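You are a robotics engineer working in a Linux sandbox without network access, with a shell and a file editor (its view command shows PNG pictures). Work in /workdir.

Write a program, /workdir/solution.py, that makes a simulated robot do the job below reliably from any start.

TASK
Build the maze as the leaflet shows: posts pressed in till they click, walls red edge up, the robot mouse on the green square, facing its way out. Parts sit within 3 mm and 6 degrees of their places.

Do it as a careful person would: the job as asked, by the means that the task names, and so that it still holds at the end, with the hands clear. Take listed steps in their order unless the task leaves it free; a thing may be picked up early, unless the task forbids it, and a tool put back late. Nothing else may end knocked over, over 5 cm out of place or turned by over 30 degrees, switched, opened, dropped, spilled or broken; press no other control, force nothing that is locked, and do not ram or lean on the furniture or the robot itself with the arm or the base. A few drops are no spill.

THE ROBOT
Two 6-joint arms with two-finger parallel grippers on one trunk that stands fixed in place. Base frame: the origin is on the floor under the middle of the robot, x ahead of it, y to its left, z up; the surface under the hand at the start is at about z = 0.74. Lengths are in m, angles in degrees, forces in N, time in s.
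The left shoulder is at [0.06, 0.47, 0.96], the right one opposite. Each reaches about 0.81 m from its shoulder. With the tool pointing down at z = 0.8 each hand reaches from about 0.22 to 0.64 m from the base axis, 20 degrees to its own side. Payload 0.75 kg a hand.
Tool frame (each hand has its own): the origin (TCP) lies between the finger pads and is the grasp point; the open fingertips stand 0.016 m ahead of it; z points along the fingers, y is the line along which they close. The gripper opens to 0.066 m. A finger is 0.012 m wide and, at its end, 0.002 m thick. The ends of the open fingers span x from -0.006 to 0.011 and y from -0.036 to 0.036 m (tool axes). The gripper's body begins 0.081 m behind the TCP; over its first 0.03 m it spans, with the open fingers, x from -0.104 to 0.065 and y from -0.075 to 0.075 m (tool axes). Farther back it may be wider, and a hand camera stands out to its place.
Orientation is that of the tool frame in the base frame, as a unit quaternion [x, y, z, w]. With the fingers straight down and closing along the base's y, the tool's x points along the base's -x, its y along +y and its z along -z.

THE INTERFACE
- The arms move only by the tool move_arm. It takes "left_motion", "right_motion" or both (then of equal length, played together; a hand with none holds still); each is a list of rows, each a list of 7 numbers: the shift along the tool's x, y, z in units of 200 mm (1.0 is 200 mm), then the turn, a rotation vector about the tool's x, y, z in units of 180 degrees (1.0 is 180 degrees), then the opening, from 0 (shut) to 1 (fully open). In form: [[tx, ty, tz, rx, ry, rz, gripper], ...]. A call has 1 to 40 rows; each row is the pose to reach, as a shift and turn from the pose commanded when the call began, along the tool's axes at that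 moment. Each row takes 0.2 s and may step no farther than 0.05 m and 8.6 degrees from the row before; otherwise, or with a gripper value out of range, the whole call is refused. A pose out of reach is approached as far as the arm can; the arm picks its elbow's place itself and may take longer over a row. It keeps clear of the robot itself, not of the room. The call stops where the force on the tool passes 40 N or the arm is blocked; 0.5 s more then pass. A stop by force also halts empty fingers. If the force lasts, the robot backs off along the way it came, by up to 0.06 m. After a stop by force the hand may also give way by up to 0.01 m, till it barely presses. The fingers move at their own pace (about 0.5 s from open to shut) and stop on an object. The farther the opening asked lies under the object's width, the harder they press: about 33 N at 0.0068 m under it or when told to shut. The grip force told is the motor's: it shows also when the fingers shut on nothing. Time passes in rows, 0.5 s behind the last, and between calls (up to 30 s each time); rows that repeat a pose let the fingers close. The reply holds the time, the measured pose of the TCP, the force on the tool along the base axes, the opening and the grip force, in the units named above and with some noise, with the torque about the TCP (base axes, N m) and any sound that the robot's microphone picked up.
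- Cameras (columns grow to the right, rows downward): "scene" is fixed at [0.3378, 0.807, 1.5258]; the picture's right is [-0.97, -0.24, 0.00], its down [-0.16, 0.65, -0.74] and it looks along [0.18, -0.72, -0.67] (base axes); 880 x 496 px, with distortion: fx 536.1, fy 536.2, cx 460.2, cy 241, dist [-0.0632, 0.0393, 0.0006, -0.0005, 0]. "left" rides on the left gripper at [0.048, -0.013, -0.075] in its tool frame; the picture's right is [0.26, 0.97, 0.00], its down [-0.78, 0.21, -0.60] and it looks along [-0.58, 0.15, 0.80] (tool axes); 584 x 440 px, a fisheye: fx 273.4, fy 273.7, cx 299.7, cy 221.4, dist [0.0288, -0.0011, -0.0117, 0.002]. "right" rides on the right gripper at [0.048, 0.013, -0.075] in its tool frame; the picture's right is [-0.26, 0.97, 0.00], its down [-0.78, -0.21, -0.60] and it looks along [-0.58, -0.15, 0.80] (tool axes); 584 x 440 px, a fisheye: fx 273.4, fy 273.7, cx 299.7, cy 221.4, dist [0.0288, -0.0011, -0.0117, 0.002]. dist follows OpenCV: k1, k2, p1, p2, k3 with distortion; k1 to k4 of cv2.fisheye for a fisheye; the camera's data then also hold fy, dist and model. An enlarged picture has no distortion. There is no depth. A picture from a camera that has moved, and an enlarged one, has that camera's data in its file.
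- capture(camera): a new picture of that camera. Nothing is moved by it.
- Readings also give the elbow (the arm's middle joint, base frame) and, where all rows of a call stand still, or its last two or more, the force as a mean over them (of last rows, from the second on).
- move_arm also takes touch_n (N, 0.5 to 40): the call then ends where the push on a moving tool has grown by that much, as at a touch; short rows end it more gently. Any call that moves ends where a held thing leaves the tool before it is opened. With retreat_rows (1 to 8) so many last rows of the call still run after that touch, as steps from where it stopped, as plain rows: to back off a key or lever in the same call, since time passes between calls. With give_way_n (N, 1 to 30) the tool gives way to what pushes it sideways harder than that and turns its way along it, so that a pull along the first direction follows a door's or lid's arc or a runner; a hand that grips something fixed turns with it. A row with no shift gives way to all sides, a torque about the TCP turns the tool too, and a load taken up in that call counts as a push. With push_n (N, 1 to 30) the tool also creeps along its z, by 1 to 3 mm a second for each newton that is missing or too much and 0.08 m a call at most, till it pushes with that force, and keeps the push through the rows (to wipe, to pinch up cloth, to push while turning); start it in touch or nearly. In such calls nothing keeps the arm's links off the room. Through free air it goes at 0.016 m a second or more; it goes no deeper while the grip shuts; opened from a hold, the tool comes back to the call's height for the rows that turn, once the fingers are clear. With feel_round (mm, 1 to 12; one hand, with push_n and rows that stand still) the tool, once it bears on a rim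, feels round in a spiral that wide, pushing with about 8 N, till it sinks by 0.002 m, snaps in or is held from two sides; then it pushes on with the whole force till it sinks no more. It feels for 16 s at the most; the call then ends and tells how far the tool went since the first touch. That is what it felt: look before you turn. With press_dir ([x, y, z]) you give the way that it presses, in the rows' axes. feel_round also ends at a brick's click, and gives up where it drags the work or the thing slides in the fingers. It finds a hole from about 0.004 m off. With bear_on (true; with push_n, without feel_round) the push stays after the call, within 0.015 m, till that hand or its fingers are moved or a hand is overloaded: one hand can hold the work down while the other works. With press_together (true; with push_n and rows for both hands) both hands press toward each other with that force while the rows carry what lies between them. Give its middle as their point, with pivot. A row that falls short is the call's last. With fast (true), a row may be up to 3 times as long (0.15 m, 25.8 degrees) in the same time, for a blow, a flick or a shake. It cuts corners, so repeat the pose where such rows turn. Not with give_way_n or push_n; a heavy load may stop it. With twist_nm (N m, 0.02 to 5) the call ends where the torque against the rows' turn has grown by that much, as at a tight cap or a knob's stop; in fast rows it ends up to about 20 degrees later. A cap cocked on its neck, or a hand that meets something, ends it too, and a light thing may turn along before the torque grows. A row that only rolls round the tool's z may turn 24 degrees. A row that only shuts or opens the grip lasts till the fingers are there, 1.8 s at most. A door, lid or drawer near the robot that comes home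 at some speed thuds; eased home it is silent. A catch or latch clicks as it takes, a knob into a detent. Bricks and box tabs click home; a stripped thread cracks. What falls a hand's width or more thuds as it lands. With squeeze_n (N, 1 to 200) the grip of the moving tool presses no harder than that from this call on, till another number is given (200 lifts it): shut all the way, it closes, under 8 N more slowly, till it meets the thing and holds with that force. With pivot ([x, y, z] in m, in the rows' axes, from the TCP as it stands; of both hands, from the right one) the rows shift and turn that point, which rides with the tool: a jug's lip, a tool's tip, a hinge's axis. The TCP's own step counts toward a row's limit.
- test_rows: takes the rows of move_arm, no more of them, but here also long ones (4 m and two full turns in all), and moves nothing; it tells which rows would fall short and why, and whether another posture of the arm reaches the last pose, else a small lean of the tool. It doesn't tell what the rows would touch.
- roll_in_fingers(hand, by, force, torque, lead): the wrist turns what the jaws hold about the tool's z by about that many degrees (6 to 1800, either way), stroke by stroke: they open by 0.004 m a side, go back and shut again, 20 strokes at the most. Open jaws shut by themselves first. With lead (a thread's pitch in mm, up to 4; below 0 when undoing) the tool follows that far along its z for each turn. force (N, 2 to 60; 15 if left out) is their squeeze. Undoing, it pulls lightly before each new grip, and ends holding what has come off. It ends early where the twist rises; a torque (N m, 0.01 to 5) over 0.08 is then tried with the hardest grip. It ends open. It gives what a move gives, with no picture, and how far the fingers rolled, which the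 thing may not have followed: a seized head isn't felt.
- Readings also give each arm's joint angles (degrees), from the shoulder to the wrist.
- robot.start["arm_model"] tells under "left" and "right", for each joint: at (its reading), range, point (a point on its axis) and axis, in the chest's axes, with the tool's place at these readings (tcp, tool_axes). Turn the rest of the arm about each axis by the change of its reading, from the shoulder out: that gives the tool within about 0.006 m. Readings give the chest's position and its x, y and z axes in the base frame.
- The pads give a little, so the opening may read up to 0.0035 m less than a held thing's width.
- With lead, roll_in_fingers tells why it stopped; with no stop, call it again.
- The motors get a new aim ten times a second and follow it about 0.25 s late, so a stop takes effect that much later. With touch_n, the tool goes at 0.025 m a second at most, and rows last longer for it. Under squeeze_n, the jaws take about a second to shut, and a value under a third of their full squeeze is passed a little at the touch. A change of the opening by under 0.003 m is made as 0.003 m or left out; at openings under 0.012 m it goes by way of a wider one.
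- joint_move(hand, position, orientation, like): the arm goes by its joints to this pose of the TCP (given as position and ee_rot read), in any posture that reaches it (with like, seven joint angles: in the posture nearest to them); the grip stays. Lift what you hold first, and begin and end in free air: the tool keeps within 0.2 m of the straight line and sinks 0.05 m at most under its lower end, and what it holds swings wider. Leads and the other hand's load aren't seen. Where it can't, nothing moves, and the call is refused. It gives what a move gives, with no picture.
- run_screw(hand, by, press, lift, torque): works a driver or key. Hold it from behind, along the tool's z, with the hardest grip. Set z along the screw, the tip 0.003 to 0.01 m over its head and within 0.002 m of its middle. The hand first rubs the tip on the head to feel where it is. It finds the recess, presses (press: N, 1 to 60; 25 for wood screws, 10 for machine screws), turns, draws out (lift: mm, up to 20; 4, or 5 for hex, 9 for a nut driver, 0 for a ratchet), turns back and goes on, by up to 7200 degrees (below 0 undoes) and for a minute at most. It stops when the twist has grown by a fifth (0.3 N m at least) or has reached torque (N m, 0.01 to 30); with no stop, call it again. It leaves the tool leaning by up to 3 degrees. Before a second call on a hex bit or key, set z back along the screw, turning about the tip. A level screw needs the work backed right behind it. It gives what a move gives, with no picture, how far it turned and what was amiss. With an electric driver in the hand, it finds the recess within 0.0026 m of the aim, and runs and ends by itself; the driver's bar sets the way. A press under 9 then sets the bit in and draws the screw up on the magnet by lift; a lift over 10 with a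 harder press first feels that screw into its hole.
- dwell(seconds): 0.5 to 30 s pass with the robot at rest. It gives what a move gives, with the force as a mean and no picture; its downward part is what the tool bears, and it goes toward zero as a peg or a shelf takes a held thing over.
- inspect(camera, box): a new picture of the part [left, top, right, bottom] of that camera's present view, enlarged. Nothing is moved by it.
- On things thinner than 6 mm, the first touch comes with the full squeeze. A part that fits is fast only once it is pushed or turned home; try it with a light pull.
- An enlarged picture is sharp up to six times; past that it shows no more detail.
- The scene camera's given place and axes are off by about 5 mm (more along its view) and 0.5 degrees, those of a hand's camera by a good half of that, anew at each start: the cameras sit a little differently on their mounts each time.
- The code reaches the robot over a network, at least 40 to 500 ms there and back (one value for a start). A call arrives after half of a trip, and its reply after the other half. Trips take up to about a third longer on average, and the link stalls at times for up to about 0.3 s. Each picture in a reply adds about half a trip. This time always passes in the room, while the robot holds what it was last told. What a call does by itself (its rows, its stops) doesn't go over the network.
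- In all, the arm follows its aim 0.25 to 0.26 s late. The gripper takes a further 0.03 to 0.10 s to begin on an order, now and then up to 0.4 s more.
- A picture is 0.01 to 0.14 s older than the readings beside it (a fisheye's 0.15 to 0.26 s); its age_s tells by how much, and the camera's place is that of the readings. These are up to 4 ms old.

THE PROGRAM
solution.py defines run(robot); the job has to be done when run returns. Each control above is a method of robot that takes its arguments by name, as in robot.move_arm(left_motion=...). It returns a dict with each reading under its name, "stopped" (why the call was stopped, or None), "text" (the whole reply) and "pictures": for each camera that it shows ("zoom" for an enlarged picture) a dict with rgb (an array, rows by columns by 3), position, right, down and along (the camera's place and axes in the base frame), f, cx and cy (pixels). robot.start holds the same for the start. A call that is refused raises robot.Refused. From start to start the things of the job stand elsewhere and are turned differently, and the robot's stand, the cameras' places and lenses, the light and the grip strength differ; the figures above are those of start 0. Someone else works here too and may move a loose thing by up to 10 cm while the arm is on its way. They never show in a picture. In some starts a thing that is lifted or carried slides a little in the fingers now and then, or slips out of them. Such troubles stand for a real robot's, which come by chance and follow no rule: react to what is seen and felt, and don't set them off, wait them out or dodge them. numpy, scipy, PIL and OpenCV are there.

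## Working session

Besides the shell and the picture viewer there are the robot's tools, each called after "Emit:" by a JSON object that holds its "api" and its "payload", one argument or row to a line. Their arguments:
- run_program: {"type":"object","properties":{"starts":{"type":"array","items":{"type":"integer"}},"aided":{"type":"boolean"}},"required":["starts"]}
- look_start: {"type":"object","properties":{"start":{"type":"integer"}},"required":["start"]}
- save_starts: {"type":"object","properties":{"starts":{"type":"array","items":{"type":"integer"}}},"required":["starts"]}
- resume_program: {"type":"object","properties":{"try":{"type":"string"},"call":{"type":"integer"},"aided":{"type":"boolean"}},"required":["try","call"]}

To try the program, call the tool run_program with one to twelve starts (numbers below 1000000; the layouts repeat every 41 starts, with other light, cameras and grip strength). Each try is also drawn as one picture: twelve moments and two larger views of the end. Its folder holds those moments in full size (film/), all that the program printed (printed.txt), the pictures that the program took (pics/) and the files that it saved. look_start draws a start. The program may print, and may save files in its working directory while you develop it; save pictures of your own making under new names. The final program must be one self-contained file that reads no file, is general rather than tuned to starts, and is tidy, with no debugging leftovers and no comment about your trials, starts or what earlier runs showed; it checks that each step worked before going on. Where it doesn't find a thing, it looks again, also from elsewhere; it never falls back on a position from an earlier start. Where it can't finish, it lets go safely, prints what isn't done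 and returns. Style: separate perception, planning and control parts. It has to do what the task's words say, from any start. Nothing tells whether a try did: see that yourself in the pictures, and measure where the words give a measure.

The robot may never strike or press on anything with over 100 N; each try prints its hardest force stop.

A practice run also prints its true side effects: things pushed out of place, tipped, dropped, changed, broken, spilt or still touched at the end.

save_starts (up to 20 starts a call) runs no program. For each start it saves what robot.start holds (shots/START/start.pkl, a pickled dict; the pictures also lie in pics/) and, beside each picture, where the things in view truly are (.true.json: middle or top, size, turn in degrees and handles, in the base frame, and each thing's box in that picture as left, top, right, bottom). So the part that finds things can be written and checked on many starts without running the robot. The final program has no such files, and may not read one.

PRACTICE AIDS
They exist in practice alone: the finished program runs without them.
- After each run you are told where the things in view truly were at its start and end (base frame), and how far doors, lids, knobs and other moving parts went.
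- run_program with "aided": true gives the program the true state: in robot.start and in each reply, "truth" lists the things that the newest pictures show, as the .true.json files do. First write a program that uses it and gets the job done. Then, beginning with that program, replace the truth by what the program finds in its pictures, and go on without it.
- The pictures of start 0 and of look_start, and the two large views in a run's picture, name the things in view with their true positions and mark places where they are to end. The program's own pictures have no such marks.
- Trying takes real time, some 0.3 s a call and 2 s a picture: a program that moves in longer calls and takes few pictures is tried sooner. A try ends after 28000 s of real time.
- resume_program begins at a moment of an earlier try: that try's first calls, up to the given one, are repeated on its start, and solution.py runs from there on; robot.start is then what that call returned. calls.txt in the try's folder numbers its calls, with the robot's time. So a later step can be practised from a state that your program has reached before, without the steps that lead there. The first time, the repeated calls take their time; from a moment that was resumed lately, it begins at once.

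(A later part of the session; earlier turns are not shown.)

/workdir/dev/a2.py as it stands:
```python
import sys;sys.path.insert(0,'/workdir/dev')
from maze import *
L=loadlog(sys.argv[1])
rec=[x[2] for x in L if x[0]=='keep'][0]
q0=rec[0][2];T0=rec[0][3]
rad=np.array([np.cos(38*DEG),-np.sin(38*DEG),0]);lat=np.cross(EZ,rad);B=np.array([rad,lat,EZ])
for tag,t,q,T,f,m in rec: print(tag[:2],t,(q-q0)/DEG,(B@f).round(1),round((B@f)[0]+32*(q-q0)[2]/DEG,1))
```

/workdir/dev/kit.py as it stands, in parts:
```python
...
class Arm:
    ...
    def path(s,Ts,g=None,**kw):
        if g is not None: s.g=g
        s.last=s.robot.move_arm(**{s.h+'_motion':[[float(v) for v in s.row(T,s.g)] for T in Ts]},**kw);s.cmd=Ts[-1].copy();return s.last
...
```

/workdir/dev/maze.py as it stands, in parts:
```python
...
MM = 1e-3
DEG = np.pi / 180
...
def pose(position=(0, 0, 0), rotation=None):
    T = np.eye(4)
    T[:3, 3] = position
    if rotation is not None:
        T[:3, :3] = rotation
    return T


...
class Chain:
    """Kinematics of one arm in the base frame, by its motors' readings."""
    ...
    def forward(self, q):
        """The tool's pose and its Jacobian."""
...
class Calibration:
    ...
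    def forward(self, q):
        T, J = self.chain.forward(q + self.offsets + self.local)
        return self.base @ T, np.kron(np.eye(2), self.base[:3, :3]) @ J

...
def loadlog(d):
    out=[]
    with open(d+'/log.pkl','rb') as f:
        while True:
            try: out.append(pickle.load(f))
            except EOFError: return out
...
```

```bash
cd /workdir && cat > dev/f2.py <<'E'
import sys; sys.path.insert(0,'dev')
from maze import *
L=loadlog('runs/011_start0')
rec=[x[2] for x in L if x[0]=='keep'][0]
q0=rec[0][2];T0=rec[0][3]
for tag,t,q,T,f,m in rec: print(tag,t,(q-q0)/DEG,(T[:3,3]-T0[:3,3])/MM,f)
E
python3 dev/f2.py | head -150; sed -n '/^def run(robot)/,$p' runs/014_start0/solution.py | head -24; python3 dev/a2.py runs/014_start0 | head -120
```

```text
rest 2.4 [0. 0. 0. 0. 0. 0.] [0. 0. 0.] [-11.84   8.35  -0.29]
rest 3.2 [ 0.    0.02 -0.06 -0.    0.03  0.  ] [ 0.1 -0.1  0.1] [-11.43   8.06  -0.45]
rest 4.0 [-0.    0.03 -0.08 -0.    0.03 -0.  ] [ 0.2 -0.1  0.2] [-10.71   8.02  -0.68]
y0.001 4.7 [ 0.    0.02 -0.07 -0.02 -0.03  0.01] [ 0.3 -0.2  0.3] [-10.78   7.93  -0.44]
y0.001 5.5 [-0.    0.04 -0.13 -0.02  0.01  0.  ] [ 0.4 -0.2  0.4] [-10.33   7.54  -0.22]
y0.001 6.3 [-0.    0.06 -0.15 -0.02  0.    0.01] [ 0.5 -0.3  0.4] [-9.63  6.81 -0.35]
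y0.001 7.0 [ 0.    0.09 -0.19 -0.02  0.    0.01] [ 0.6 -0.4  0.3] [-9.73  6.67 -0.09]
y0.001 7.8 [ 0.    0.11 -0.22 -0.02 -0.01  0.01] [ 0.7 -0.5  0.3] [-9.    6.46  0.01]
y0.001 8.6 [-0.    0.11 -0.24 -0.02 -0.    0.  ] [ 0.8 -0.5  0.4] [-9.02  6.48 -0.29]
y0.001 9.3 [-0.01  0.11 -0.22  0.03 -0.08  0.03] [ 0.8 -0.6  0.4] [-8.47  5.63  0.07]
y0.001 10.1 [-0.01  0.12 -0.24  0.03 -0.08  0.03] [ 0.9 -0.6  0.4] [-8.03  5.73 -0.15]
y0.001 10.9 [-0.02  0.12 -0.26  0.03 -0.08  0.03] [ 1.  -0.6  0.5] [-8.01  5.28 -0.04]
y0.001 11.7 [-0.01  0.13 -0.27  0.03 -0.08  0.03] [ 1.  -0.7  0.5] [-7.19  5.54  0.1 ]
y0.02 12.4 [-0.02  0.14 -0.28  0.03 -0.08  0.03] [ 1.1 -0.7  0.5] [-7.27  5.47  0.1 ]
y0.02 13.2 [-0.02  0.14 -0.36  0.03 -0.03  0.03] [ 1.2 -0.8  0.9] [-6.99  4.89 -0.07]
y0.02 14.0 [-0.01  0.15 -0.37  0.03 -0.03  0.04] [ 1.2 -0.9  0.9] [-6.71  4.44  0.04]
y0.02 14.7 [-0.02  0.16 -0.38  0.03 -0.04  0.03] [ 1.3 -0.9  0.9] [-6.47  4.79  0.51]
y0.02 15.5 [-0.02  0.16 -0.4   0.03 -0.02  0.03] [ 1.3 -0.9  1. ] [-6.12  4.25  0.2 ]
y0.02 16.3 [-0.02  0.17 -0.42  0.03 -0.02  0.03] [ 1.4 -0.9  1. ] [-6.09  4.42  0.03]
y0.02 17.0 [-0.01  0.19 -0.43  0.03 -0.03  0.03] [ 1.4 -1.   0.9] [-5.81  4.4   0.26]
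y0.02 17.8 [-0.02  0.2  -0.44  0.03 -0.03  0.03] [ 1.5 -1.   0.9] [-5.4   4.11  0.11]
y0.02 18.6 [-0.02  0.21 -0.47  0.03 -0.    0.03] [ 1.5 -1.   0.9] [-5.35  4.05  0.34]
y0.02 19.4 [-0.01  0.2  -0.44  0.   -0.06 -0.03] [ 1.5 -1.   0.9] [-5.29  3.54  0.4 ]
y0.1 20.1 [-0.02  0.21 -0.46  0.   -0.06 -0.04] [ 1.6 -1.   0.9] [-5.1  3.1  0.2]
y0.1 20.9 [-0.02  0.21 -0.46  0.   -0.06 -0.04] [ 1.6 -1.   0.9] [-5.8  3.3  0.7]
y0.1 21.7 [-0.02  0.21 -0.46  0.   -0.06 -0.04] [ 1.6 -1.   0.9] [-5.2  2.7  0. ]
y0.1 22.4 [-0.01  0.22 -0.48  0.   -0.07 -0.04] [ 1.7 -1.1  0.9] [-4.8  2.5 -0.5]
y0.1 23.2 [-0.01  0.23 -0.48  0.   -0.08 -0.04] [ 1.7 -1.1  0.8] [-4.4  3.9  0.3]
y0.1 24.0 [-0.01  0.23 -0.48  0.   -0.08 -0.04] [ 1.7 -1.1  0.8] [-4.4  3.   0.7]
y0.1 24.7 [-0.02  0.23 -0.48  0.03 -0.08 -0.08] [ 1.7 -1.1  0.8] [-4.4  2.5  0.5]
y0.1 25.5 [-0.04  0.28 -0.51  0.03 -0.1  -0.09] [ 2.  -1.   0.5] [-4.   3.2 -0.1]
y0.1 26.3 [-0.04  0.29 -0.5   0.03 -0.11 -0.09] [ 2.  -1.   0.4] [-2.9  1.7  1.2]
y0.1 27.0 [-0.04  0.3  -0.52  0.03 -0.1  -0.09] [ 2.  -1.   0.4] [-1.9  1.8  0.7]
y0.3 27.8 [-0.04  0.3  -0.52  0.03 -0.1  -0.09] [ 2.  -1.   0.3] [-2.   1.6  1.5]
y0.3 28.6 [-0.04  0.3  -0.52  0.03 -0.1  -0.09] [ 2.  -1.   0.3] [-2.9  1.2  0.6]
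y0.3 29.3 [-0.04  0.31 -0.51  0.03 -0.11 -0.09] [ 2.  -1.   0.2] [-1.5  1.2  0.7]
y0.3 30.1 [-0.05  0.33 -0.53  0.04 -0.12 -0.1 ] [ 2.1 -1.   0.1] [-3.   2.5  0.2]
y0.3 30.9 [-0.06  0.33 -0.53  0.07 -0.12 -0.13] [ 2.1 -1.   0.1] [-4.1  1.9  0.8]
y0.3 31.6 [-0.06  0.33 -0.53  0.07 -0.12 -0.13] [ 2.1 -1.   0.1] [-3.4  1.5  0.8]
y0.3 32.4 [-0.06  0.33 -0.53  0.07 -0.12 -0.13] [ 2.1 -1.   0.1] [-2.1  1.4 -0.1]
y0.3 33.2 [-0.06  0.35 -0.56  0.07 -0.1  -0.13] [ 2.1 -1.   0. ] [-3.4  1.8  0.3]
y0.3 33.9 [-0.06  0.35 -0.56  0.07 -0.1  -0.13] [ 2.1 -1.   0. ] [-2.8  2.4  0.1]
y0.3 34.7 [-0.06  0.35 -0.56  0.07 -0.1  -0.13] [ 2.1 -1.   0. ] [-2.7  1.3  0.8]
y1.0 35.5 [-0.06  0.36 -0.53  0.07 -0.11 -0.12] [ 2.  -1.  -0.2] [-3.1  1.7  0.2]
y1.0 36.2 [-0.05  0.34 -0.49  0.07 -0.13 -0.12] [ 1.9 -1.  -0.2] [-1.3  0.4 -0.1]
y1.0 37.0 [-0.06  0.37 -0.53  0.07 -0.11 -0.12] [ 2.  -1.  -0.3] [-2.2  2.   1.3]
y1.0 37.8 [-0.05  0.34 -0.48  0.07 -0.14 -0.12] [ 1.9 -1.  -0.3] [ 2.2 -2.   1.8]
y1.0 38.5 [-0.06  0.38 -0.55  0.09 -0.06 -0.13] [ 1.9 -1.  -0.4] [-3.1  0.6  0.8]
y1.0 39.3 [-0.06  0.39 -0.57  0.09 -0.06 -0.13] [ 2.  -1.  -0.4] [-3.2  2.   0.2]
y1.0 40.1 [-0.06  0.41 -0.58  0.09 -0.05 -0.13] [ 2.  -1.  -0.5] [-2.4  1.8  0.7]
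y1.0 40.9 [-0.06  0.41 -0.58  0.09 -0.05 -0.13] [ 2.  -1.  -0.5] [-2.8  1.2  0.7]
y1.0 41.6 [-0.06  0.41 -0.58  0.09 -0.05 -0.13] [ 2.  -1.  -0.5] [-4.   2.  -0.7]
y1.0 42.4 [-0.06  0.41 -0.58  0.09 -0.05 -0.13] [ 2.  -1.  -0.5] [-3.4  3.1 -0.8]
rz0.01 43.1 [-0.07  0.42 -0.59  0.09 -0.06 -0.14] [ 2.1 -1.  -0.5] [-3.5  2.3 -0.9]
rz0.01 43.9 [-0.06  0.42 -0.58  0.09 -0.06 -0.13] [ 2.  -1.  -0.6] [ 1.  -0.8  0.8]
rz0.01 44.7 [-0.07  0.43 -0.59  0.09 -0.06 -0.14] [ 2.1 -1.  -0.6] [-3.2  2.5 -0.6]
rz0.01 45.5 [-0.06  0.42 -0.58  0.09 -0.06 -0.13] [ 2.  -1.  -0.6] [0.4 0.  0.6]
rz0.01 46.2 [-0.07  0.43 -0.59  0.09 -0.06 -0.14] [ 2.1 -1.  -0.6] [-3.2  2.4  0.7]
rz0.01 47.0 [-0.07  0.43 -0.59  0.09 -0.06 -0.14] [ 2.1 -1.  -0.6] [-3.7  1.7 -1.1]
rz0.01 47.8 [-0.07  0.43 -0.59  0.09 -0.06 -0.14] [ 2.1 -1.  -0.6] [-3.3  2.5 -0.4]
rz0.01 48.5 [-0.07  0.44 -0.59  0.09 -0.07 -0.14] [ 2.1 -1.  -0.7] [ 1.  -1.1  0.1]
rz0.1 49.3 [-0.07  0.44 -0.59  0.09 -0.07 -0.14] [ 2.1 -1.  -0.7] [-0.1  0.2 -0.1]
rz0.1 50.1 [-0.05  0.42 -0.59  0.09 -0.06 -0.13] [ 2.  -1.1 -0.6] [ 1.3 -0.3  0.3]
rz0.1 50.8 [-0.05  0.42 -0.59  0.09 -0.06 -0.13] [ 2.  -1.1 -0.6] [ 1.  -1.   1.1]
rz0.1 51.6 [-0.05  0.43 -0.59  0.09 -0.07 -0.13] [ 2.  -1.1 -0.7] [-2.7  2.5  0.3]
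rz0.1 52.4 [-0.05  0.43 -0.59  0.09 -0.07 -0.13] [ 2.  -1.1 -0.7] [-2.2  1.3  0.4]
rz0.1 53.1 [-0.06  0.44 -0.6   0.09 -0.07 -0.13] [ 2.1 -1.1 -0.7] [-2.3  2.2  0. ]
rz0.1 53.9 [-0.06  0.44 -0.6   0.09 -0.07 -0.13] [ 2.1 -1.1 -0.7] [-1.2  1.6  0.7]
rz0.1 54.7 [-0.06  0.44 -0.6   0.09 -0.07 -0.13] [ 2.1 -1.1 -0.7] [-2.5  1.7 -0.7]
rz1.0 55.4 [-0.07  0.44 -0.6   0.03 -0.09 -1.09] [ 2.3 -0.9 -0.7] [-3.3  2.7  0. ]
rz1.0 56.2 [-0.05  0.46 -0.61 -0.09  0.07 -0.17] [ 2.  -0.6 -1. ] [-2.3  1.8 -0.2]
rz1.0 57.0 [-0.06  0.46 -0.64 -0.36  0.12 -0.24] [ 2.5  0.1 -1. ] [-3.6  3.7 -0.3]
rz1.0 57.7 [-0.05  0.49 -0.68 -0.36  0.15 -0.23] [ 2.5  0.  -1. ] [-6.8  4.8 -0.2]
rz1.0 58.5 [-0.07  0.44 -0.58  0.01  0.05 -0.71] [ 1.9 -0.5 -1. ] [-4.4  2.7  0.4]
rz1.0 59.3 [-0.06  0.46 -0.63 -0.4   0.15 -0.25] [ 2.5  0.3 -1.1] [0.1 1.5 1. ]
rz1.0 60.0 [-0.04  0.5  -0.71 -0.09  0.19 -0.72] [ 1.9 -0.7 -1. ] [-0.8  0.4  0.7]
rz1.0 60.8 [-0.05  0.51 -0.73 -0.08  0.16 -0.35] [ 2.1 -0.7 -1. ] [-5.1  4.7  0.3]
y1+rest 62.2 [-0.04  0.49 -0.68 -0.1   0.09 -0.27] [ 2.1 -0.7 -1. ] [-4.44  3.47  0.12]
y1+rest 63.5 [-0.05  0.49 -0.67 -0.1   0.05 -0.28] [ 2.2 -0.7 -1. ] [-0.45  0.79  0.83]
y1+rest 64.9 [-0.05  0.5  -0.67 -0.1   0.04 -0.28] [ 2.2 -0.7 -1.1] [-0.49  0.47  0.92]
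y1+rest 66.3 [-0.05  0.51 -0.66 -0.1   0.03 -0.28] [ 2.2 -0.7 -1.2] [-0.13  0.33  0.81]
y1+rest 67.7 [-0.05  0.51 -0.66 -0.1   0.03 -0.28] [ 2.2 -0.7 -1.2] [-0.39  0.4   0.52]
y1+rest 69.0 [-0.05  0.52 -0.66 -0.1   0.03 -0.28] [ 2.2 -0.7 -1.3] [-0.57  0.66  0.65]
y1+rest 70.4 [-0.06  0.53 -0.68 -0.1   0.02 -0.28] [ 2.3 -0.7 -1.3] [-3.95  2.88 -0.07]
y1+rest 71.8 [-0.06  0.53 -0.68 -0.1   0.02 -0.28] [ 2.3 -0.7 -1.3] [-1.65  1.43  0.18]
y1ease 73.1 [-0.06  0.53 -0.68 -0.1   0.02 -0.28] [ 2.3 -0.7 -1.3] [-2.1  1.8 -0.4]
y1ease 74.5 [-0.08  0.57 -0.69 -0.1  -0.06 -0.32] [ 2.7 -0.7 -1.5] [ 3.5 -2.4  1.8]
y1ease 75.9 [-0.08  0.58 -0.7  -0.1  -0.05 -0.3 ] [ 2.7 -0.7 -1.6] [-3.1  2.   0.5]
y1ease 77.2 [-0.07  0.58 -0.68 -0.1  -0.05 -0.29] [ 2.6 -0.7 -1.7] [ 1.4 -1.1  0.4]
y1ease 78.6 [-0.07  0.57 -0.65 -0.1  -0.05 -0.29] [ 2.5 -0.6 -1.8] [ 2.  -2.6  2.5]
y1ease 80.0 [-0.08  0.55 -0.6  -0.09 -0.09 -0.3 ] [ 2.5 -0.5 -1.9] [ 2.7 -1.4  0.4]
y1ease 81.3 [-0.07  0.58 -0.65 -0.1  -0.06 -0.29] [ 2.5 -0.6 -1.9] [-1.4  1.3 -0.1]
y1ease 82.7 [-0.08  0.56 -0.6  -0.09 -0.1  -0.3 ] [ 2.5 -0.5 -2. ] [ 1.2 -1.   0.2]
y1touch 83.5 [-0.07  0.51 -0.53 -0.1  -0.07 -0.29] [ 2.1 -0.4 -1.9] [ 1.7 -1.1 -0.3]
y1touch 84.2 [-0.07  0.51 -0.53 -0.1  -0.07 -0.29] [ 2.1 -0.4 -1.9] [ 2.5 -1.1  1.5]
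y1touch 85.0 [-0.06  0.51 -0.53 -0.12 -0.07 -0.25] [ 2.1 -0.4 -1.9] [-1.4  1.4  0.5]
y1touch 85.8 [-0.07  0.51 -0.53 -0.1  -0.08 -0.29] [ 2.1 -0.4 -2. ] [ 3.4 -1.3  1.3]
y1touch 86.6 [-0.05  0.51 -0.53 -0.15 -0.08 -0.23] [ 2.1 -0.4 -2. ] [-1.1  1.2  0. ]
y1touch 87.3 [-0.06  0.54 -0.59 -0.13  0.02 -0.23] [ 2.1 -0.4 -2. ] [-6.2  4.4  0.2]
y1touch 88.1 [-0.06  0.54 -0.59 -0.13  0.02 -0.23] [ 2.1 -0.4 -2. ] [-1.2  1.6  0.2]
y1touch 88.9 [-0.07  0.52 -0.55 -0.07 -0.01 -0.29] [ 2.  -0.4 -2. ] [ 3.6 -2.7  1.4]
y1fast 89.6 [-0.06  0.54 -0.56 -0.13 -0.02 -0.23] [ 2.1 -0.4 -2.1] [-0.3  0.3  0.5]
y1fast 90.4 [-0.06  0.54 -0.56 -0.13 -0.02 -0.23] [ 2.1 -0.4 -2.1] [0.  0.  0.2]
y1fast 91.2 [-0.06  0.54 -0.56 -0.13 -0.02 -0.23] [ 2.1 -0.4 -2.1] [-0.6  0.1  0.5]
y1fast 91.9 [-0.06  0.54 -0.56 -0.13 -0.02 -0.23] [ 2.1 -0.4 -2.1] [-0.7  0.7  0.3]
y1fast 92.7 [-0.06  0.54 -0.56 -0.13 -0.02 -0.23] [ 2.1 -0.4 -2.1] [ 0.3 -0.2  0.9]
y1fast 93.5 [-0.06  0.54 -0.56 -0.13 -0.02 -0.23] [ 2.1 -0.4 -2.1] [-0.8  0.7  0.1]
y1fast 94.2 [-0.06  0.54 -0.56 -0.13 -0.02 -0.23] [ 2.1 -0.4 -2.1] [-0.1 -0.3  0. ]
y1fast 95.0 [-0.06  0.54 -0.56 -0.13 -0.02 -0.23] [ 2.1 -0.4 -2.1] [-0.3  0.1 -0.3]
joint 95.8 [-0.06  0.55 -0.56 -0.13 -0.03 -0.23] [ 2.1 -0.4 -2.2] [-0.6  1.4 -0.8]
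joint 96.5 [-0.06  0.55 -0.56 -0.13 -0.03 -0.23] [ 2.1 -0.4 -2.2] [-0.3 -1.   0.5]
joint 97.3 [-0.06  0.55 -0.56 -0.13 -0.03 -0.23] [ 2.1 -0.4 -2.2] [-0.9  0.3  0.4]
joint 98.1 [-0.06  0.55 -0.56 -0.13 -0.03 -0.23] [ 2.1 -0.4 -2.2] [-0.5  1.  -0.3]
joint 98.8 [-0.06  0.55 -0.56 -0.13 -0.03 -0.23] [ 2.1 -0.4 -2.2] [-0.2  0.7  0. ]
joint 99.6 [-0.06  0.55 -0.56 -0.13 -0.03 -0.23] [ 2.1 -0.4 -2.2] [-0.8  1.4 -0.2]
joint 100.4 [-0.06  0.55 -0.56 -0.13 -0.03 -0.23] [ 2.1 -0.4 -2.2] [-1.1 -0.1  0.9]
joint 101.2 [-0.06  0.55 -0.56 -0.13 -0.03 -0.23] [ 2.1 -0.4 -2.2] [-0.4 -0.3 -0.4]
joint 101.9 [-0.06  0.55 -0.56 -0.13 -0.04 -0.23] [ 2.1 -0.4 -2.3] [-0.5  0.9  0.2]
joint 102.7 [-0.06  0.56 -0.57 -0.13 -0.03 -0.23] [ 2.1 -0.4 -2.3] [-0.4  0.1  0.1]
def run(robot):
    h=Hand(robot,'left')
    T0=tool_pose((0.56,0.08,0.92),-40*DEG,30*DEG)
    h.jump(T0);robot.dwell(seconds=25)
    rec=[]
    rad=np.array([np.cos(38*DEG),-np.sin(38*DEG),0]);lat=np.cross(EZ,rad)
    def go(tag,s,x):
        T=nudged(T0,x*s)
        row=np.r_[log6(inv(h.command)@T)/np.repeat([0.2,np.pi],3),1.0].tolist()
        r=robot.move_arm(left_motion=[row]*3);h.read(r);h.command=T
        rec.append((tag,s,h.q.copy(),h.told.copy(),np.array(r['left_mean force']),np.array(r['left_wrist_torque'])))
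    for tag,x in(('rad',np.r_[rad*0.15*MM,0,0,0]),('pitch',np.r_[0,0,0,lat*0.1*DEG]),('roll',np.r_[0,0,0,T0[:3,2]*0.1*DEG])):
        for s in list(range(0,11))+list(range(9,-11,-1))+list(range(-9,1)): go(tag,s,x)
    keep('rec',rec)

_run=run
def run(robot):
    _run(Log(robot))
ra 0 [0. 0. 0. 0. 0. 0.] [-4.1 -0.4  0.8] -4.1
ra 1 [-0.01  0.01 -0.02  0.   -0.   -0.  ] [-4.1 -0.2  0.5] -4.6
ra 2 [-0.01  0.05 -0.08 -0.    0.06 -0.  ] [-5.7  0.2  0. ] -8.2
ra 3 [-0.01  0.05 -0.08 -0.    0.06 -0.  ] [-5.5 -0.7 -0.3] -7.9
ra 4 [ 0.    0.05 -0.09 -0.    0.06  0.  ] [-5.3 -0.2  0. ] -8.1
ra 5 [ 0.    0.05 -0.09 -0.    0.06  0.  ] [-3.5 -0.5  0.8] -6.3
ra 6 [-0.    0.07 -0.12 -0.    0.07 -0.  ] [-9.4 -0.1 -0.1] -13.2
ra 7 [-0.    0.1  -0.18 -0.    0.1   0.  ] [-10.1  -0.1  -0.5] -16.0
ra 8 [-0.    0.12 -0.21 -0.    0.09  0.  ] [-9.  -0.4 -0.1] -15.7
ra 9 [-0.    0.12 -0.21 -0.    0.09  0.  ] [-8.6 -0.1 -0.3] -15.3
ra 10 [ 0.    0.13 -0.24 -0.    0.09  0.  ] [-8.1 -0.4 -0.2] -15.8
ra 9 [ 0.    0.15 -0.27 -0.    0.12  0.  ] [-7.6  0.3  0. ] -16.2
ra 8 [ 0.01  0.16 -0.28 -0.    0.11  0.01] [-7.5  0.2  0. ] -16.5
ra 7 [ 0.02  0.17 -0.33 -0.    0.12  0.01] [-5.6 -0.3 -0. ] -16.1
ra 6 [ 0.02  0.17 -0.33 -0.    0.11  0.01] [-4.9 -0.1  0.4] -15.4
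ra 5 [ 0.02  0.18 -0.34 -0.    0.12  0.01] [-4.8 -0.4  0.1] -15.7
ra 4 [ 0.01  0.2  -0.35 -0.    0.11  0.01] [-4.4 -0.3  0.2] -15.7
ra 3 [ 0.02  0.2  -0.34 -0.    0.11  0.01] [-0.  -0.3  0.2] -10.8
ra 2 [ 0.01  0.19 -0.32 -0.    0.11  0.01] [ 0.2 -0.1  0.4] -10.1
ra 1 [ 0.01  0.2  -0.32 -0.    0.11  0.01] [ 0.3 -0.1  0.2] -9.9
ra 0 [ 0.    0.2  -0.31 -0.    0.1   0.  ] [ 1.3 -0.1  0.7] -8.4
ra -1 [-0.    0.23 -0.28 -0.    0.07 -0.  ] [ 1.9 -0.5  0.8] -7.0
ra -2 [-0.01  0.22 -0.25  0.02  0.1  -0.01] [1.5 0.3 1.1] -6.6
ra -3 [-0.01  0.23 -0.25  0.02  0.1  -0.01] [ 1.6 -0.2  0.6] -6.4
ra -4 [-0.01  0.22 -0.18  0.   -0.02 -0.  ] [8.6 0.3 1.7] 2.9
ra -5 [-0.01  0.19 -0.12  0.   -0.05 -0.01] [7.9 0.1 1.7] 4.2
ra -6 [-0.01  0.21 -0.16  0.03  0.03  0.01] [3.9 0.  0.5] -1.3
ra -7 [-0.02  0.2  -0.13  0.03  0.02  0.01] [ 6.7 -0.1  1. ] 2.6
ra -8 [-0.02  0.2  -0.1   0.03  0.02  0.01] [ 7.1 -0.1  1.3] 4.0
ra -9 [-0.02  0.19 -0.04  0.03 -0.03  0.01] [ 8.1 -0.   1.1] 6.7
ra -10 [-0.02  0.17  0.02  0.03 -0.08  0.01] [ 8.7 -0.2  1.7] 9.3
ra -9 [-0.02  0.16  0.07  0.06 -0.12 -0.01] [9.3 0.  1.6] 11.7
ra -8 [-0.02  0.16  0.11  0.06 -0.13 -0.01] [8.8 0.1 1.5] 12.2
ra -7 [ 0.    0.17  0.1  -0.05 -0.12  0.04] [ 8.2 -0.2  1. ] 11.4
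ra -6 [ 0.    0.17  0.1  -0.05 -0.12  0.04] [-1.4 -0.  -0. ] 1.7
ra -5 [ 0.    0.17  0.1  -0.05 -0.12  0.04] [-1.3 -0.2  0.3] 1.8
ra -4 [-0.01  0.17  0.16 -0.05 -0.13  0.02] [-3.  -0.5 -0.4] 2.2
ra -3 [-0.02  0.19  0.11 -0.05 -0.09  0.02] [-2.9 -0.3 -0.8] 0.7
ra -2 [-0.03  0.19  0.11 -0.01 -0.09 -0.  ] [-2.4  0.  -0.3] 1.3
ra -1 [-0.03  0.18  0.11 -0.01 -0.08 -0.  ] [-2.8 -0.3 -0.4] 0.7
ra 0 [-0.03  0.18  0.11 -0.01 -0.08 -0.  ] [-2.2 -0.1 -0.2] 1.3
pi 0 [-0.03  0.2   0.08 -0.01 -0.07 -0.  ] [-2.2 -0.3 -0.6] 0.4
pi 1 [-0.03  0.2   0.04 -0.01 -0.04 -0.  ] [-2.4  0.1 -0.4] -0.9
pi 2 [-0.03  0.21  0.01 -0.01 -0.04 -0.  ] [-7.6  0.  -0.6] -7.2
pi 3 [-0.02  0.22  0.   -0.01 -0.04  0.  ] [-7.3 -0.2 -0.5] -7.3
pi 4 [-0.01  0.25 -0.39 -0.1   0.68 -0.02] [-13.    0.4  -0.8] -25.7
pi 5 [-0.    0.27 -0.44 -0.1   0.68 -0.01] [-12.3   0.2  -0.6] -26.3
pi 6 [-0.01  0.28 -0.49 -0.1   0.71 -0.01] [-11.3   0.4  -0.9] -27.0
pi 7 [-0.    0.28 -0.5  -0.1   0.71 -0.01] [-9.9  0.4 -0.9] -26.0
pi 8 [ 0.01  0.35 -0.83 -0.25  1.34  0.  ] [-15.3  -0.1  -0.9] -42.0
pi 9 [ 0.01  0.35 -0.84 -0.25  1.33 -0.03] [-10.3   0.2  -0.8] -37.3
pi 10 [ 0.01  0.38 -0.91 -0.25  1.35 -0.03] [-8.   0.3 -0.1] -36.9
pi 9 [ 0.02  0.39 -0.92 -0.25  1.35 -0.02] [-7.5  0.1 -0.3] -36.9
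pi 8 [ 0.01  0.39 -0.94 -0.25  1.35 -0.02] [-7.4  0.2 -0.2] -37.3
pi 7 [ 0.01  0.39 -0.94 -0.25  1.35 -0.02] [-6.8  0.   0.3] -36.7
pi 6 [ 0.02  0.4  -0.95 -0.25  1.35 -0.02] [-6.6  0.2 -0. ] -36.9
pi 5 [ 0.02  0.43 -1.01 -0.25  1.39 -0.02] [-6.3  0.4  0.1] -38.7
pi 4 [ 0.02  0.43 -1.01 -0.25  1.39 -0.02] [-9.5 -0.  -0.6] -41.9
pi 3 [ 0.01  0.39 -0.6  -0.25  0.18  0.01] [7.8 0.1 1.7] -11.5
pi 2 [ 0.01  0.37 -0.54 -0.25  0.14  0.01] [ 8.5 -0.4  1.6] -8.7
pi 1 [ 0.    0.37 -0.5  -0.18  0.11 -0.02] [ 7.5 -0.2  1.3] -8.6
pi 0 [-0.02  0.37 -0.46 -0.18  0.1  -0.03] [7.2 0.1 1.5] -7.4
pi -1 [ 0.01  0.39 -0.33 -0.18 -0.09 -0.01] [ 8.9 -0.2  1.6] -1.7
pi -2 [ 0.01  0.38 -0.3  -0.18 -0.09 -0.02] [ 8.1 -0.1  1.9] -1.6
pi -3 [ 0.01  0.39 -0.3  -0.18 -0.1  -0.02] [ 2.5 -0.1  0.5] -7.1
pi -4 [ 0.03  0.41 -0.33 -0.24 -0.02 -0.06] [2.  0.2 0.5] -8.8
pi -5 [ 0.02  0.29  0.6  -0.06 -0.95 -0.06] [ 4.2 -0.1 -0.3] 23.3
pi -6 [ 0.01  0.29  0.58 -0.06 -0.95 -0.06] [-0.6  0.2 -1.5] 17.9
pi -7 [-0.02  0.29  0.83  0.01 -1.59 -0.1 ] [ 8.1 -0.1 -0.1] 34.8
pi -8 [-0.02  0.25  0.91  0.01 -1.63 -0.1 ] [12.4 -0.1  0.4] 41.5
pi -9 [-0.02  0.24  0.94  0.01 -1.63 -0.1 ] [11.1 -0.   0.4] 41.2
pi -10 [-0.01  0.25  0.92 -0.06 -1.6  -0.05] [ 9.3  0.1 -0.2] 38.7
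pi -9 [-0.02  0.19  1.04 -0.01 -1.76 -0.1 ] [10.5  0.4  0.3] 43.7
pi -8 [-0.01  0.18  1.05 -0.01 -1.75 -0.09] [10.   0.1  0.4] 43.7
pi -7 [-0.01  0.18  1.05 -0.01 -1.75 -0.09] [ 5.1 -0.4 -0.8] 38.8
pi -6 [-0.02  0.17  1.07 -0.01 -1.75 -0.1 ] [ 4.5 -0.2 -0.2] 38.6
pi -5 [-0.01  0.2   1.    0.1  -1.39 -0.1 ] [ 0.6 -0.2 -1.2] 32.7
pi -4 [-0.02  0.21  0.96  0.07 -1.16 -0.09] [-0.2 -0.2 -2. ] 30.4
pi -3 [-0.02  0.2   0.93  0.03 -1.11 -0.07] [-1.8 -0.1 -1.9] 28.0
pi -2 [-0.01  0.2   0.91  0.03 -1.11 -0.07] [-1.6  0.1 -1.8] 27.6
pi -1 [ 0.    0.23  0.65  0.05 -0.37 -0.08] [-9.3 -0.4 -2.3] 11.4
pi 0 [ 0.    0.19  0.36 -0.19 -0.04 -0.  ] [-10.7  -0.1  -2.2] 0.8
ro 0 [ 0.    0.21  0.23 -0.19  0.05  0.  ] [-11.7   0.1  -1.8] -4.4
ro 1 [ 0.    0.28  0.09 -0.19  0.04  0.  ] [-10.8  -0.2  -1.7] -7.7
ro 2 [-0.01  0.28  0.08 -0.14 -0.   -0.01] [-9.7  0.1 -1.5] -7.2
ro 3 [-0.    0.28  0.05 -0.14  0.01 -0.01] [-9.5  0.1 -1.6] -8.0
ro 4 [-0.01  0.21  0.14 -0.17 -0.1  -0.32] [-0.6 -0.1  0.2] 3.8
ro 5 [ 0.    0.22  0.13 -0.17 -0.1  -0.31] [1.1 0.1 0.6] 5.1
ro 6 [ 0.    0.22  0.13 -0.17 -0.1  -0.31] [1.3 0.2 0.2] 5.3
ro 7 [ 0.01  0.22  0.11 -0.17 -0.1  -0.31] [-4.1 -0.5 -0.5] -0.6
ro 8 [ 0.01  0.22  0.1  -0.18 -0.1  -0.41] [-4.3 -0.4 -0.5] -1.2
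ro 9 [ 0.01  0.23  0.08 -0.18 -0.1  -0.4 ] [-4.  -0.8 -0.2] -1.3
ro 10 [ 0.    0.22  0.07 -0.13 -0.19 -0.8 ] [-0.1  0.2  0.4] 2.1
ro 9 [ 0.    0.24  0.09 -0.12 -0.56 -0.84] [ 5.2 -0.2  1.1] 8.0
ro 8 [-0.01  0.24  0.1  -0.12 -0.56 -0.84] [ 3.  -0.1  0.9] 6.3
ro 7 [-0.    0.24  0.12 -0.12 -0.56 -0.84] [ 2.8 -0.3  0.4] 6.6
ro 6 [ 0.02  0.22  0.19 -0.11 -0.64 -0.73] [ 3.3 -0.3  0.7] 9.4
ro 5 [ 0.01  0.23  0.26  0.02 -0.65 -0.77] [ 8.7 -0.3  1. ] 17.0
ro 4 [ 0.01  0.23  0.27 -0.03 -0.62 -0.49] [-2.8  0.2 -0.7] 5.7
ro 3 [ 0.02  0.23  0.23 -0.06 -0.57 -0.44] [-2.1 -0.2 -0.5] 5.4
ro 2 [ 0.02  0.2   0.32 -0.09 -0.65 -0.36] [3.  0.5 0.1] 13.1
ro 1 [ 0.02  0.2   0.32 -0.11 -0.65 -0.31] [3.2 0.7 0.1] 13.3
ro 0 [ 0.03  0.2   0.33 -0.11 -0.65 -0.31] [ 2.7  0.2 -0.1] 13.4
ro -1 [ 0.01  0.22  0.28 -0.06 -0.57  0.02] [-1.9  0.3 -0.5] 7.1
ro -2 [ 0.01  0.22  0.26 -0.06 -0.57  0.02] [-1.6  0.5 -1. ] 6.8
ro -3 [ 0.01  0.22  0.26 -0.06 -0.57  0.02] [-1.8  0.5 -0.6] 6.6
ro -4 [ 0.01  0.24  0.23 -0.06 -0.54  0.02] [-1.8  0.3 -0.6] 5.6
ro -5 [ 0.02  0.23  0.24 -0.12 -0.54  0.42] [-2.1  0.4 -0.8] 5.7
ro -6 [ 0.02  0.22  0.24 -0.12 -0.54  0.42] [-2.2  0.5 -0.5] 5.5
ro -7 [ 0.02  0.22  0.24 -0.12 -0.54  0.42] [-2.   0.3 -0.2] 5.8
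ro -8 [ 0.02  0.22  0.24 -0.12 -0.54  0.42] [-2.1  0.5 -0.5] 5.6
ro -9 [ 0.01  0.21  0.26 -0.11 -0.54  0.61] [4.4 0.3 0.4] 12.7
ro -10 [ 0.03  0.23  0.21 -0.21 -0.47  0.77] [-1.2  0.1 -0.3] 5.6
ro -9 [ 0.03  0.24  0.2  -0.21 -0.47  0.76] [-1.7  0.2 -0.3] 4.7
ro -8 [ 0.03  0.24  0.2  -0.21 -0.47  0.76] [-1.8  0.  -0.5] 4.5
ro -7 [ 0.03  0.23  0.2  -0.21 -0.46  0.76] [-1.   0.6 -0.3] 5.3
ro -6 [ 0.03  0.23  0.2  -0.21 -0.46  0.76] [-1.2  0.3 -0.5] 5.0
ro -5 [ 0.03  0.23  0.2  -0.21 -0.46  0.76] [-1.1  0.1 -0.1] 5.1
ro -4 [ 0.02  0.25  0.15 -0.1  -0.04  0.45] [-7.4 -0.4 -1. ] -2.7
ro -3 [ 0.03  0.2   0.22 -0.1  -0.41  0.42] [ 4.5 -0.6  0.5] 11.4
```

```bash
cd /workdir && cat > dev/f3.py <<'E'
import sys; sys.path.insert(0,'dev')
from maze import *
rows=[]
for d in sys.argv[1:]:
    L=loadlog(d);st=L[0][2]
    if 'arm_model' not in st: st=loadlog('runs/036_start0')[0][2]
    ch={n:Chain(st['arm_model'][n],pose(st['chest position'])) for n in('left','right')}
    for rec in L:
        if rec[0]=='keep' and rec[1]=='move':
            name,qb,qa,aims,tq,force,free,sag,row,w=rec[2]
            if len(aims)>=4 and free:
                u=[a for k,a in enumerate(aims) if k==0 or np.abs(a-aims[k-1]).max()>0]
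                last=(u[-1]-u[-2]) if len(u)>1 else qa-qb
                lead=aims[-1]-qa
                q=qa;c=ch[name];T,J=c.forward(q)
                f=lambda v,p=2:' '.join(f'{x:6.{p}f}' for x in v)
                print(name[0],f'{len(aims):2d} {len(aims)-len(u)}','q',f(qa[[1,2,3,4]]/DEG,0),'last',f(last/DEG,1),'lead',f(lead/DEG),'tq',f(tq[1:3]),'lever',f(-J[2,1:5]))
E
python3 dev/f3.py runs/036_start0 runs/038_start0
```

```text
l 12 3 q     30     76      1     67 last    3.5    3.8   -3.3    0.1   -0.4    0.1 lead   0.08  -0.75  -0.76  -0.06  -0.13   0.08 tq   1.19  -1.12 lever   0.52   0.32  -0.00   0.03
l  8 3 q     34     77    -16     58 last    1.0    0.9    0.2   -3.3   -1.6    9.4 lead   0.08  -0.44  -0.38  -0.15  -0.15   0.35 tq   1.21   0.74 lever   0.54   0.32   0.04   0.03
l 13 3 q     37     74     22     57 last   -1.3    0.2   -0.3    3.8   -0.2  -10.5 lead  -0.19  -0.63  -0.86   0.32  -0.26  -0.16 tq   1.37  -1.16 lever   0.56   0.33  -0.06   0.04
l  7 3 q     40     81     62     46 last   -0.4    0.8    1.9   10.2   -2.6   -9.6 lead  -0.18  -0.38  -0.53   0.31   0.08   0.02 tq   1.37   1.14 lever   0.58   0.34  -0.11  -0.02
l 13 3 q     38     83    -17     12 last    1.1   -0.3    0.3   -8.0   -3.5   11.4 lead   0.14  -2.18   0.20  -0.53  -0.65   0.70 tq  -2.51   0.80 lever   0.63   0.40   0.01   0.14
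l 10 3 q     38     81    -54     44 last    0.7    0.2   -0.6   -5.3    4.7    9.3 lead   0.29  -0.45  -1.19  -0.37   0.34   0.25 tq   1.12  -0.92 lever   0.58   0.35   0.10   0.01
l 14 3 q     52     45      4     95 last   -0.6    1.3   -3.2    5.3    4.6   -5.7 lead  -0.30  -0.53  -1.09   0.17   0.13  -0.36 tq   1.53  -0.77 lever   0.53   0.25  -0.01  -0.04
l 15 3 q     46     55     10     80 last   -0.8   -0.7    0.9    0.5   -1.3   -8.5 lead  -0.27  -2.42   0.43   0.39  -0.59  -0.41 tq  -2.30   0.24 lever   0.55   0.29  -0.03  -0.01
l 12 3 q     37     78     -0     44 last    1.5   -1.0    2.4   -1.2   -4.0    9.0 lead  -0.02  -1.85  -0.49  -0.17   0.13   0.47 tq  -2.47   0.89 lever   0.57   0.35   0.00   0.07
l 12 0 q     -6    105     -0     70 last   -3.0   -3.5    2.3    0.0    2.2    0.0 lead  -0.03  -1.20  -0.36   0.11   0.39   0.20 tq  -1.21   1.06 lever   0.36   0.33   0.00   0.04
r 12 3 q     29     77      0     63 last    3.6    3.8   -3.2    0.0   -0.8    0.2 lead   0.02  -0.40  -1.20  -0.04   0.01   0.07 tq   1.22  -1.24 lever   0.52   0.32  -0.00   0.04
r  8 3 q     34     78    -16     54 last    1.0    0.9    0.3   -3.4   -1.8    9.6 lead   0.30  -0.62  -0.15  -0.40  -0.14   0.48 tq   1.29   0.58 lever   0.55   0.33   0.04   0.04
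r 13 3 q     35     77     22     52 last   -1.3    0.1   -0.1    3.9   -0.2  -10.7 lead  -0.34  -0.54  -0.93   0.63  -0.11  -0.74 tq   1.36  -1.00 lever   0.56   0.34  -0.05   0.05
r  7 3 q     38     84     64     42 last   -0.5    1.0    1.8   10.6   -2.5  -10.1 lead  -0.31  -0.34  -0.21   0.92  -0.14  -0.72 tq   1.35   1.05 lever   0.58   0.35  -0.10  -0.02
r 13 3 q     37     86    -21      8 last    1.1   -0.3    0.3   -8.8   -3.4   12.2 lead   0.30  -2.00  -0.11  -1.32  -0.61   1.49 tq  -2.48   0.84 lever   0.63   0.40   0.01   0.14
r  9 3 q     37     83    -55     41 last    0.9    0.3   -0.7   -5.6    5.5   10.3 lead   0.38  -0.53  -0.83  -0.93   0.04   0.93 tq   1.70  -0.98 lever   0.58   0.36   0.09   0.01
r 14 3 q     49     51      3     89 last   -0.6    1.1   -2.9    5.4    4.4   -5.9 lead  -0.44  -0.45  -1.21   0.07   0.24  -0.19 tq   1.50  -0.93 lever   0.53   0.26  -0.01  -0.03
r 15 3 q     43     60     10     74 last   -0.8   -0.6    0.8    0.6   -1.3   -8.5 lead  -0.25  -1.99  -0.47   0.17   0.33  -0.06 tq  -2.68   0.69 lever   0.55   0.30  -0.03   0.01
r 12 3 q     36     79     -1     41 last    1.5   -0.8    2.1   -1.3   -3.8    9.1 lead   0.23  -2.18   0.04  -0.06  -0.46   0.24 tq  -2.56   0.78 lever   0.58   0.36   0.00   0.08
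r 12 0 q     -6    105     -0     69 last   -3.1   -3.4    2.2    0.1    2.5   -0.2 lead  -0.24  -1.39  -0.08   0.21   0.53  -0.22 tq  -1.44   0.91 lever   0.36   0.33   0.00   0.04
l  9 3 q     39     56      0     88 last    1.3    7.7   -8.3    0.1    3.1    0.2 lead   0.23  -0.30  -1.65   0.04   0.54   0.29 tq   1.23  -1.06 lever   0.52   0.28  -0.00  -0.01
l  6 3 q     43     53      2     68 last   -2.2    1.1   -0.8    0.4   -7.3   -2.4 lead   0.18  -0.73  -0.51  -0.03  -0.79   0.13 tq   1.31  -1.09 lever   0.60   0.35  -0.00   0.06
l  8 0 q     -6    105     -1     70 last   -0.1   -6.2    6.6   -0.2    0.3    0.8 lead  -0.54  -1.57   0.36   0.19   0.01  -0.03 tq  -1.25   1.10 lever   0.36   0.33   0.00   0.04
r 11 3 q     44     54      0     64 last    0.6    6.2   -6.5    0.1   -0.9   -0.2 lead  -0.18  -0.90  -0.36   0.33  -0.48  -0.62 tq   1.41  -1.01 lever   0.61   0.36  -0.00   0.07
r  6 3 q     38     59      1     83 last    1.4   -2.5    1.9   -0.0    6.7    1.4 lead   0.16  -2.42   0.43  -0.03  -0.15   0.20 tq  -2.34   0.82 lever   0.53   0.30  -0.00   0.00
r  7 3 q     23     85     -0     82 last    2.6   -3.7    6.5   -0.2   -0.3   -1.1 lead   0.27  -2.00   0.03  -0.01   0.03  -0.15 tq  -2.01   0.89 lever   0.42   0.25   0.00  -0.03
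l  9 3 q     39     56      0     88 last    1.3    7.7   -8.3    0.1    3.1    0.2 lead   0.24  -0.30  -1.65   0.03   0.54   0.22 tq   1.19  -1.05 lever   0.52   0.28  -0.00  -0.01
l  6 3 q     43     53      1     68 last   -2.2    1.1   -0.8    0.4   -7.3   -2.5 lead   0.11  -0.54  -0.77   0.25  -0.57  -0.09 tq   1.43  -1.08 lever   0.60   0.35  -0.00   0.06
l  8 0 q     -6    105     -0     70 last   -0.1   -6.2    6.6   -0.2    0.3    0.7 lead  -0.39  -1.41   0.16  -0.16   0.23   0.38 tq  -1.51   0.83 lever   0.36   0.33   0.00   0.04
r 11 3 q     44     54      0     64 last    0.6    6.2   -6.5    0.1   -0.9   -0.2 lead  -0.18  -0.96  -0.21   0.33  -0.66  -0.73 tq   1.47  -0.97 lever   0.61   0.36  -0.00   0.06
r  6 3 q     38     59      0     83 last    1.4   -2.5    2.0   -0.0    6.6    1.4 lead   0.15  -2.48   0.46  -0.00  -0.11   0.15 tq  -2.28   0.79 lever   0.53   0.30  -0.00   0.00
r  7 3 q     22     85     -0     81 last    2.6   -3.7    6.5   -0.3   -0.3   -1.1 lead   0.35  -1.84  -0.17  -0.16   0.26  -0.23 tq  -1.81   1.00 lever   0.42   0.25   0.00  -0.03
r  5 0 q     -6    105      0     71 last   -3.9   -5.5    3.9    0.2   -2.3    0.4 lead  -0.10  -1.20   0.20  -0.11  -0.63   0.34 tq  -1.34   0.98 lever   0.36   0.33  -0.00   0.04
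l 11 3 q     42     77    -34     62 last    2.8    6.1   -3.6   -4.3   -1.0   11.6 lead   0.03  -0.71  -0.38  -0.46  -0.36   0.57 tq   1.25  -1.18 lever   0.52   0.27   0.09  -0.02
l  4 2 q     41     74    -33     67 last   -0.0   -1.6   -0.6    0.6    1.9   -1.4 lead  -0.03  -2.05  -0.95   0.06   0.11  -0.54 tq  -2.38  -1.42 lever   0.52   0.28   0.09  -0.02
l 20 3 q     54     55     -1     46 last   -0.1    1.4    1.5   -0.1    0.1    0.1 lead  -0.10  -0.88  -0.24  -0.02  -0.24   0.05 tq   1.60   0.66 lever   0.65   0.37   0.00   0.09
l  7 3 q     49     62      1     38 last   -0.0   -1.2   -0.4   -0.1    1.6    0.1 lead   0.02  -2.63  -0.30   0.21  -0.74  -0.41 tq  -2.62  -1.31 lever   0.65   0.38  -0.00   0.10
l 13 0 q     -7    106     -0     69 last   -2.7   -4.2    3.4   -0.1    2.5    0.3 lead  -0.37  -0.88  -0.47   0.16   0.00  -0.13 tq  -1.27   0.91 lever   0.36   0.34   0.00   0.04
r 16 3 q     56     54     41     52 last    2.1    4.8   -4.0    3.1   -1.4   -5.8 lead   0.18  -0.64  -1.17   0.00  -0.13  -0.07 tq   1.36  -0.86 lever   0.64   0.36  -0.10   0.03
r  4 2 q     56     50     38     56 last   -0.0   -1.5   -0.6   -0.9    1.6    1.5 lead   0.00  -2.69  -0.53   0.19  -0.25   0.33 tq  -2.80  -1.54 lever   0.64   0.36  -0.10   0.04
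r 20 3 q     55     55    -37     46 last   -0.1    2.1    0.5    0.1    0.1   -0.1 lead   0.11  -0.55  -0.51  -0.17  -0.11  -0.08 tq   1.41   0.50 lever   0.65   0.37   0.08   0.05
r  7 3 q     52     59    -39     43 last   -0.0   -1.3   -0.4    1.0    1.2   -1.4 lead   0.01  -2.19  -1.17  -0.48   0.18   0.16 tq  -2.79  -1.05 lever   0.65   0.37   0.08   0.06
r 12 0 q     -6    105     -0     69 last   -2.5   -4.7    3.9    1.9    2.6   -3.2 lead  -0.23  -1.22   0.00   0.24   0.36  -0.43 tq  -1.24   0.99 lever   0.36   0.34   0.00   0.04
l 14 3 q     34    102    -55     63 last    3.2    3.7   -0.4   -5.0   -0.6   11.4 lead   0.04  -0.49  -1.09  -0.19   0.08  -0.07 tq   1.00  -1.31 lever   0.42   0.20   0.10  -0.09
l  4 2 q     31    101    -52     66 last   -0.0   -2.3   -0.4    1.0    1.5   -2.2 lead  -0.01  -1.73  -0.78  -0.24   0.10  -0.05 tq  -1.89  -1.22 lever   0.42   0.21   0.11  -0.08
l 21 3 q     63     44      4     34 last    0.1    1.5    1.1   -0.1    0.1    0.1 lead  -0.10  -0.91  -0.06   0.42  -0.27  -0.46 tq   1.45   0.51 lever   0.71   0.41  -0.01   0.13
l  7 3 q     59     48      6     31 last   -0.0   -1.3   -0.4   -0.3    1.4    0.4 lead   0.01  -2.78  -0.20   0.60  -0.55  -0.52 tq  -2.87  -0.82 lever   0.71   0.42  -0.01   0.13
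l 13 0 q     -6    106      0     69 last   -2.3   -5.0    4.4   -0.5    3.0    0.9 lead  -0.51  -1.25   0.00   0.14   0.30  -0.22 tq  -1.15   0.95 lever   0.36   0.34  -0.00   0.04
r 14 0 q     62     41      5     38 last    2.2    5.0   -4.7    0.4   -2.2   -0.7 lead  -0.14  -0.12  -2.34   0.28   0.08  -0.52 tq   0.90  -1.09 lever   0.71   0.42  -0.01   0.12
```

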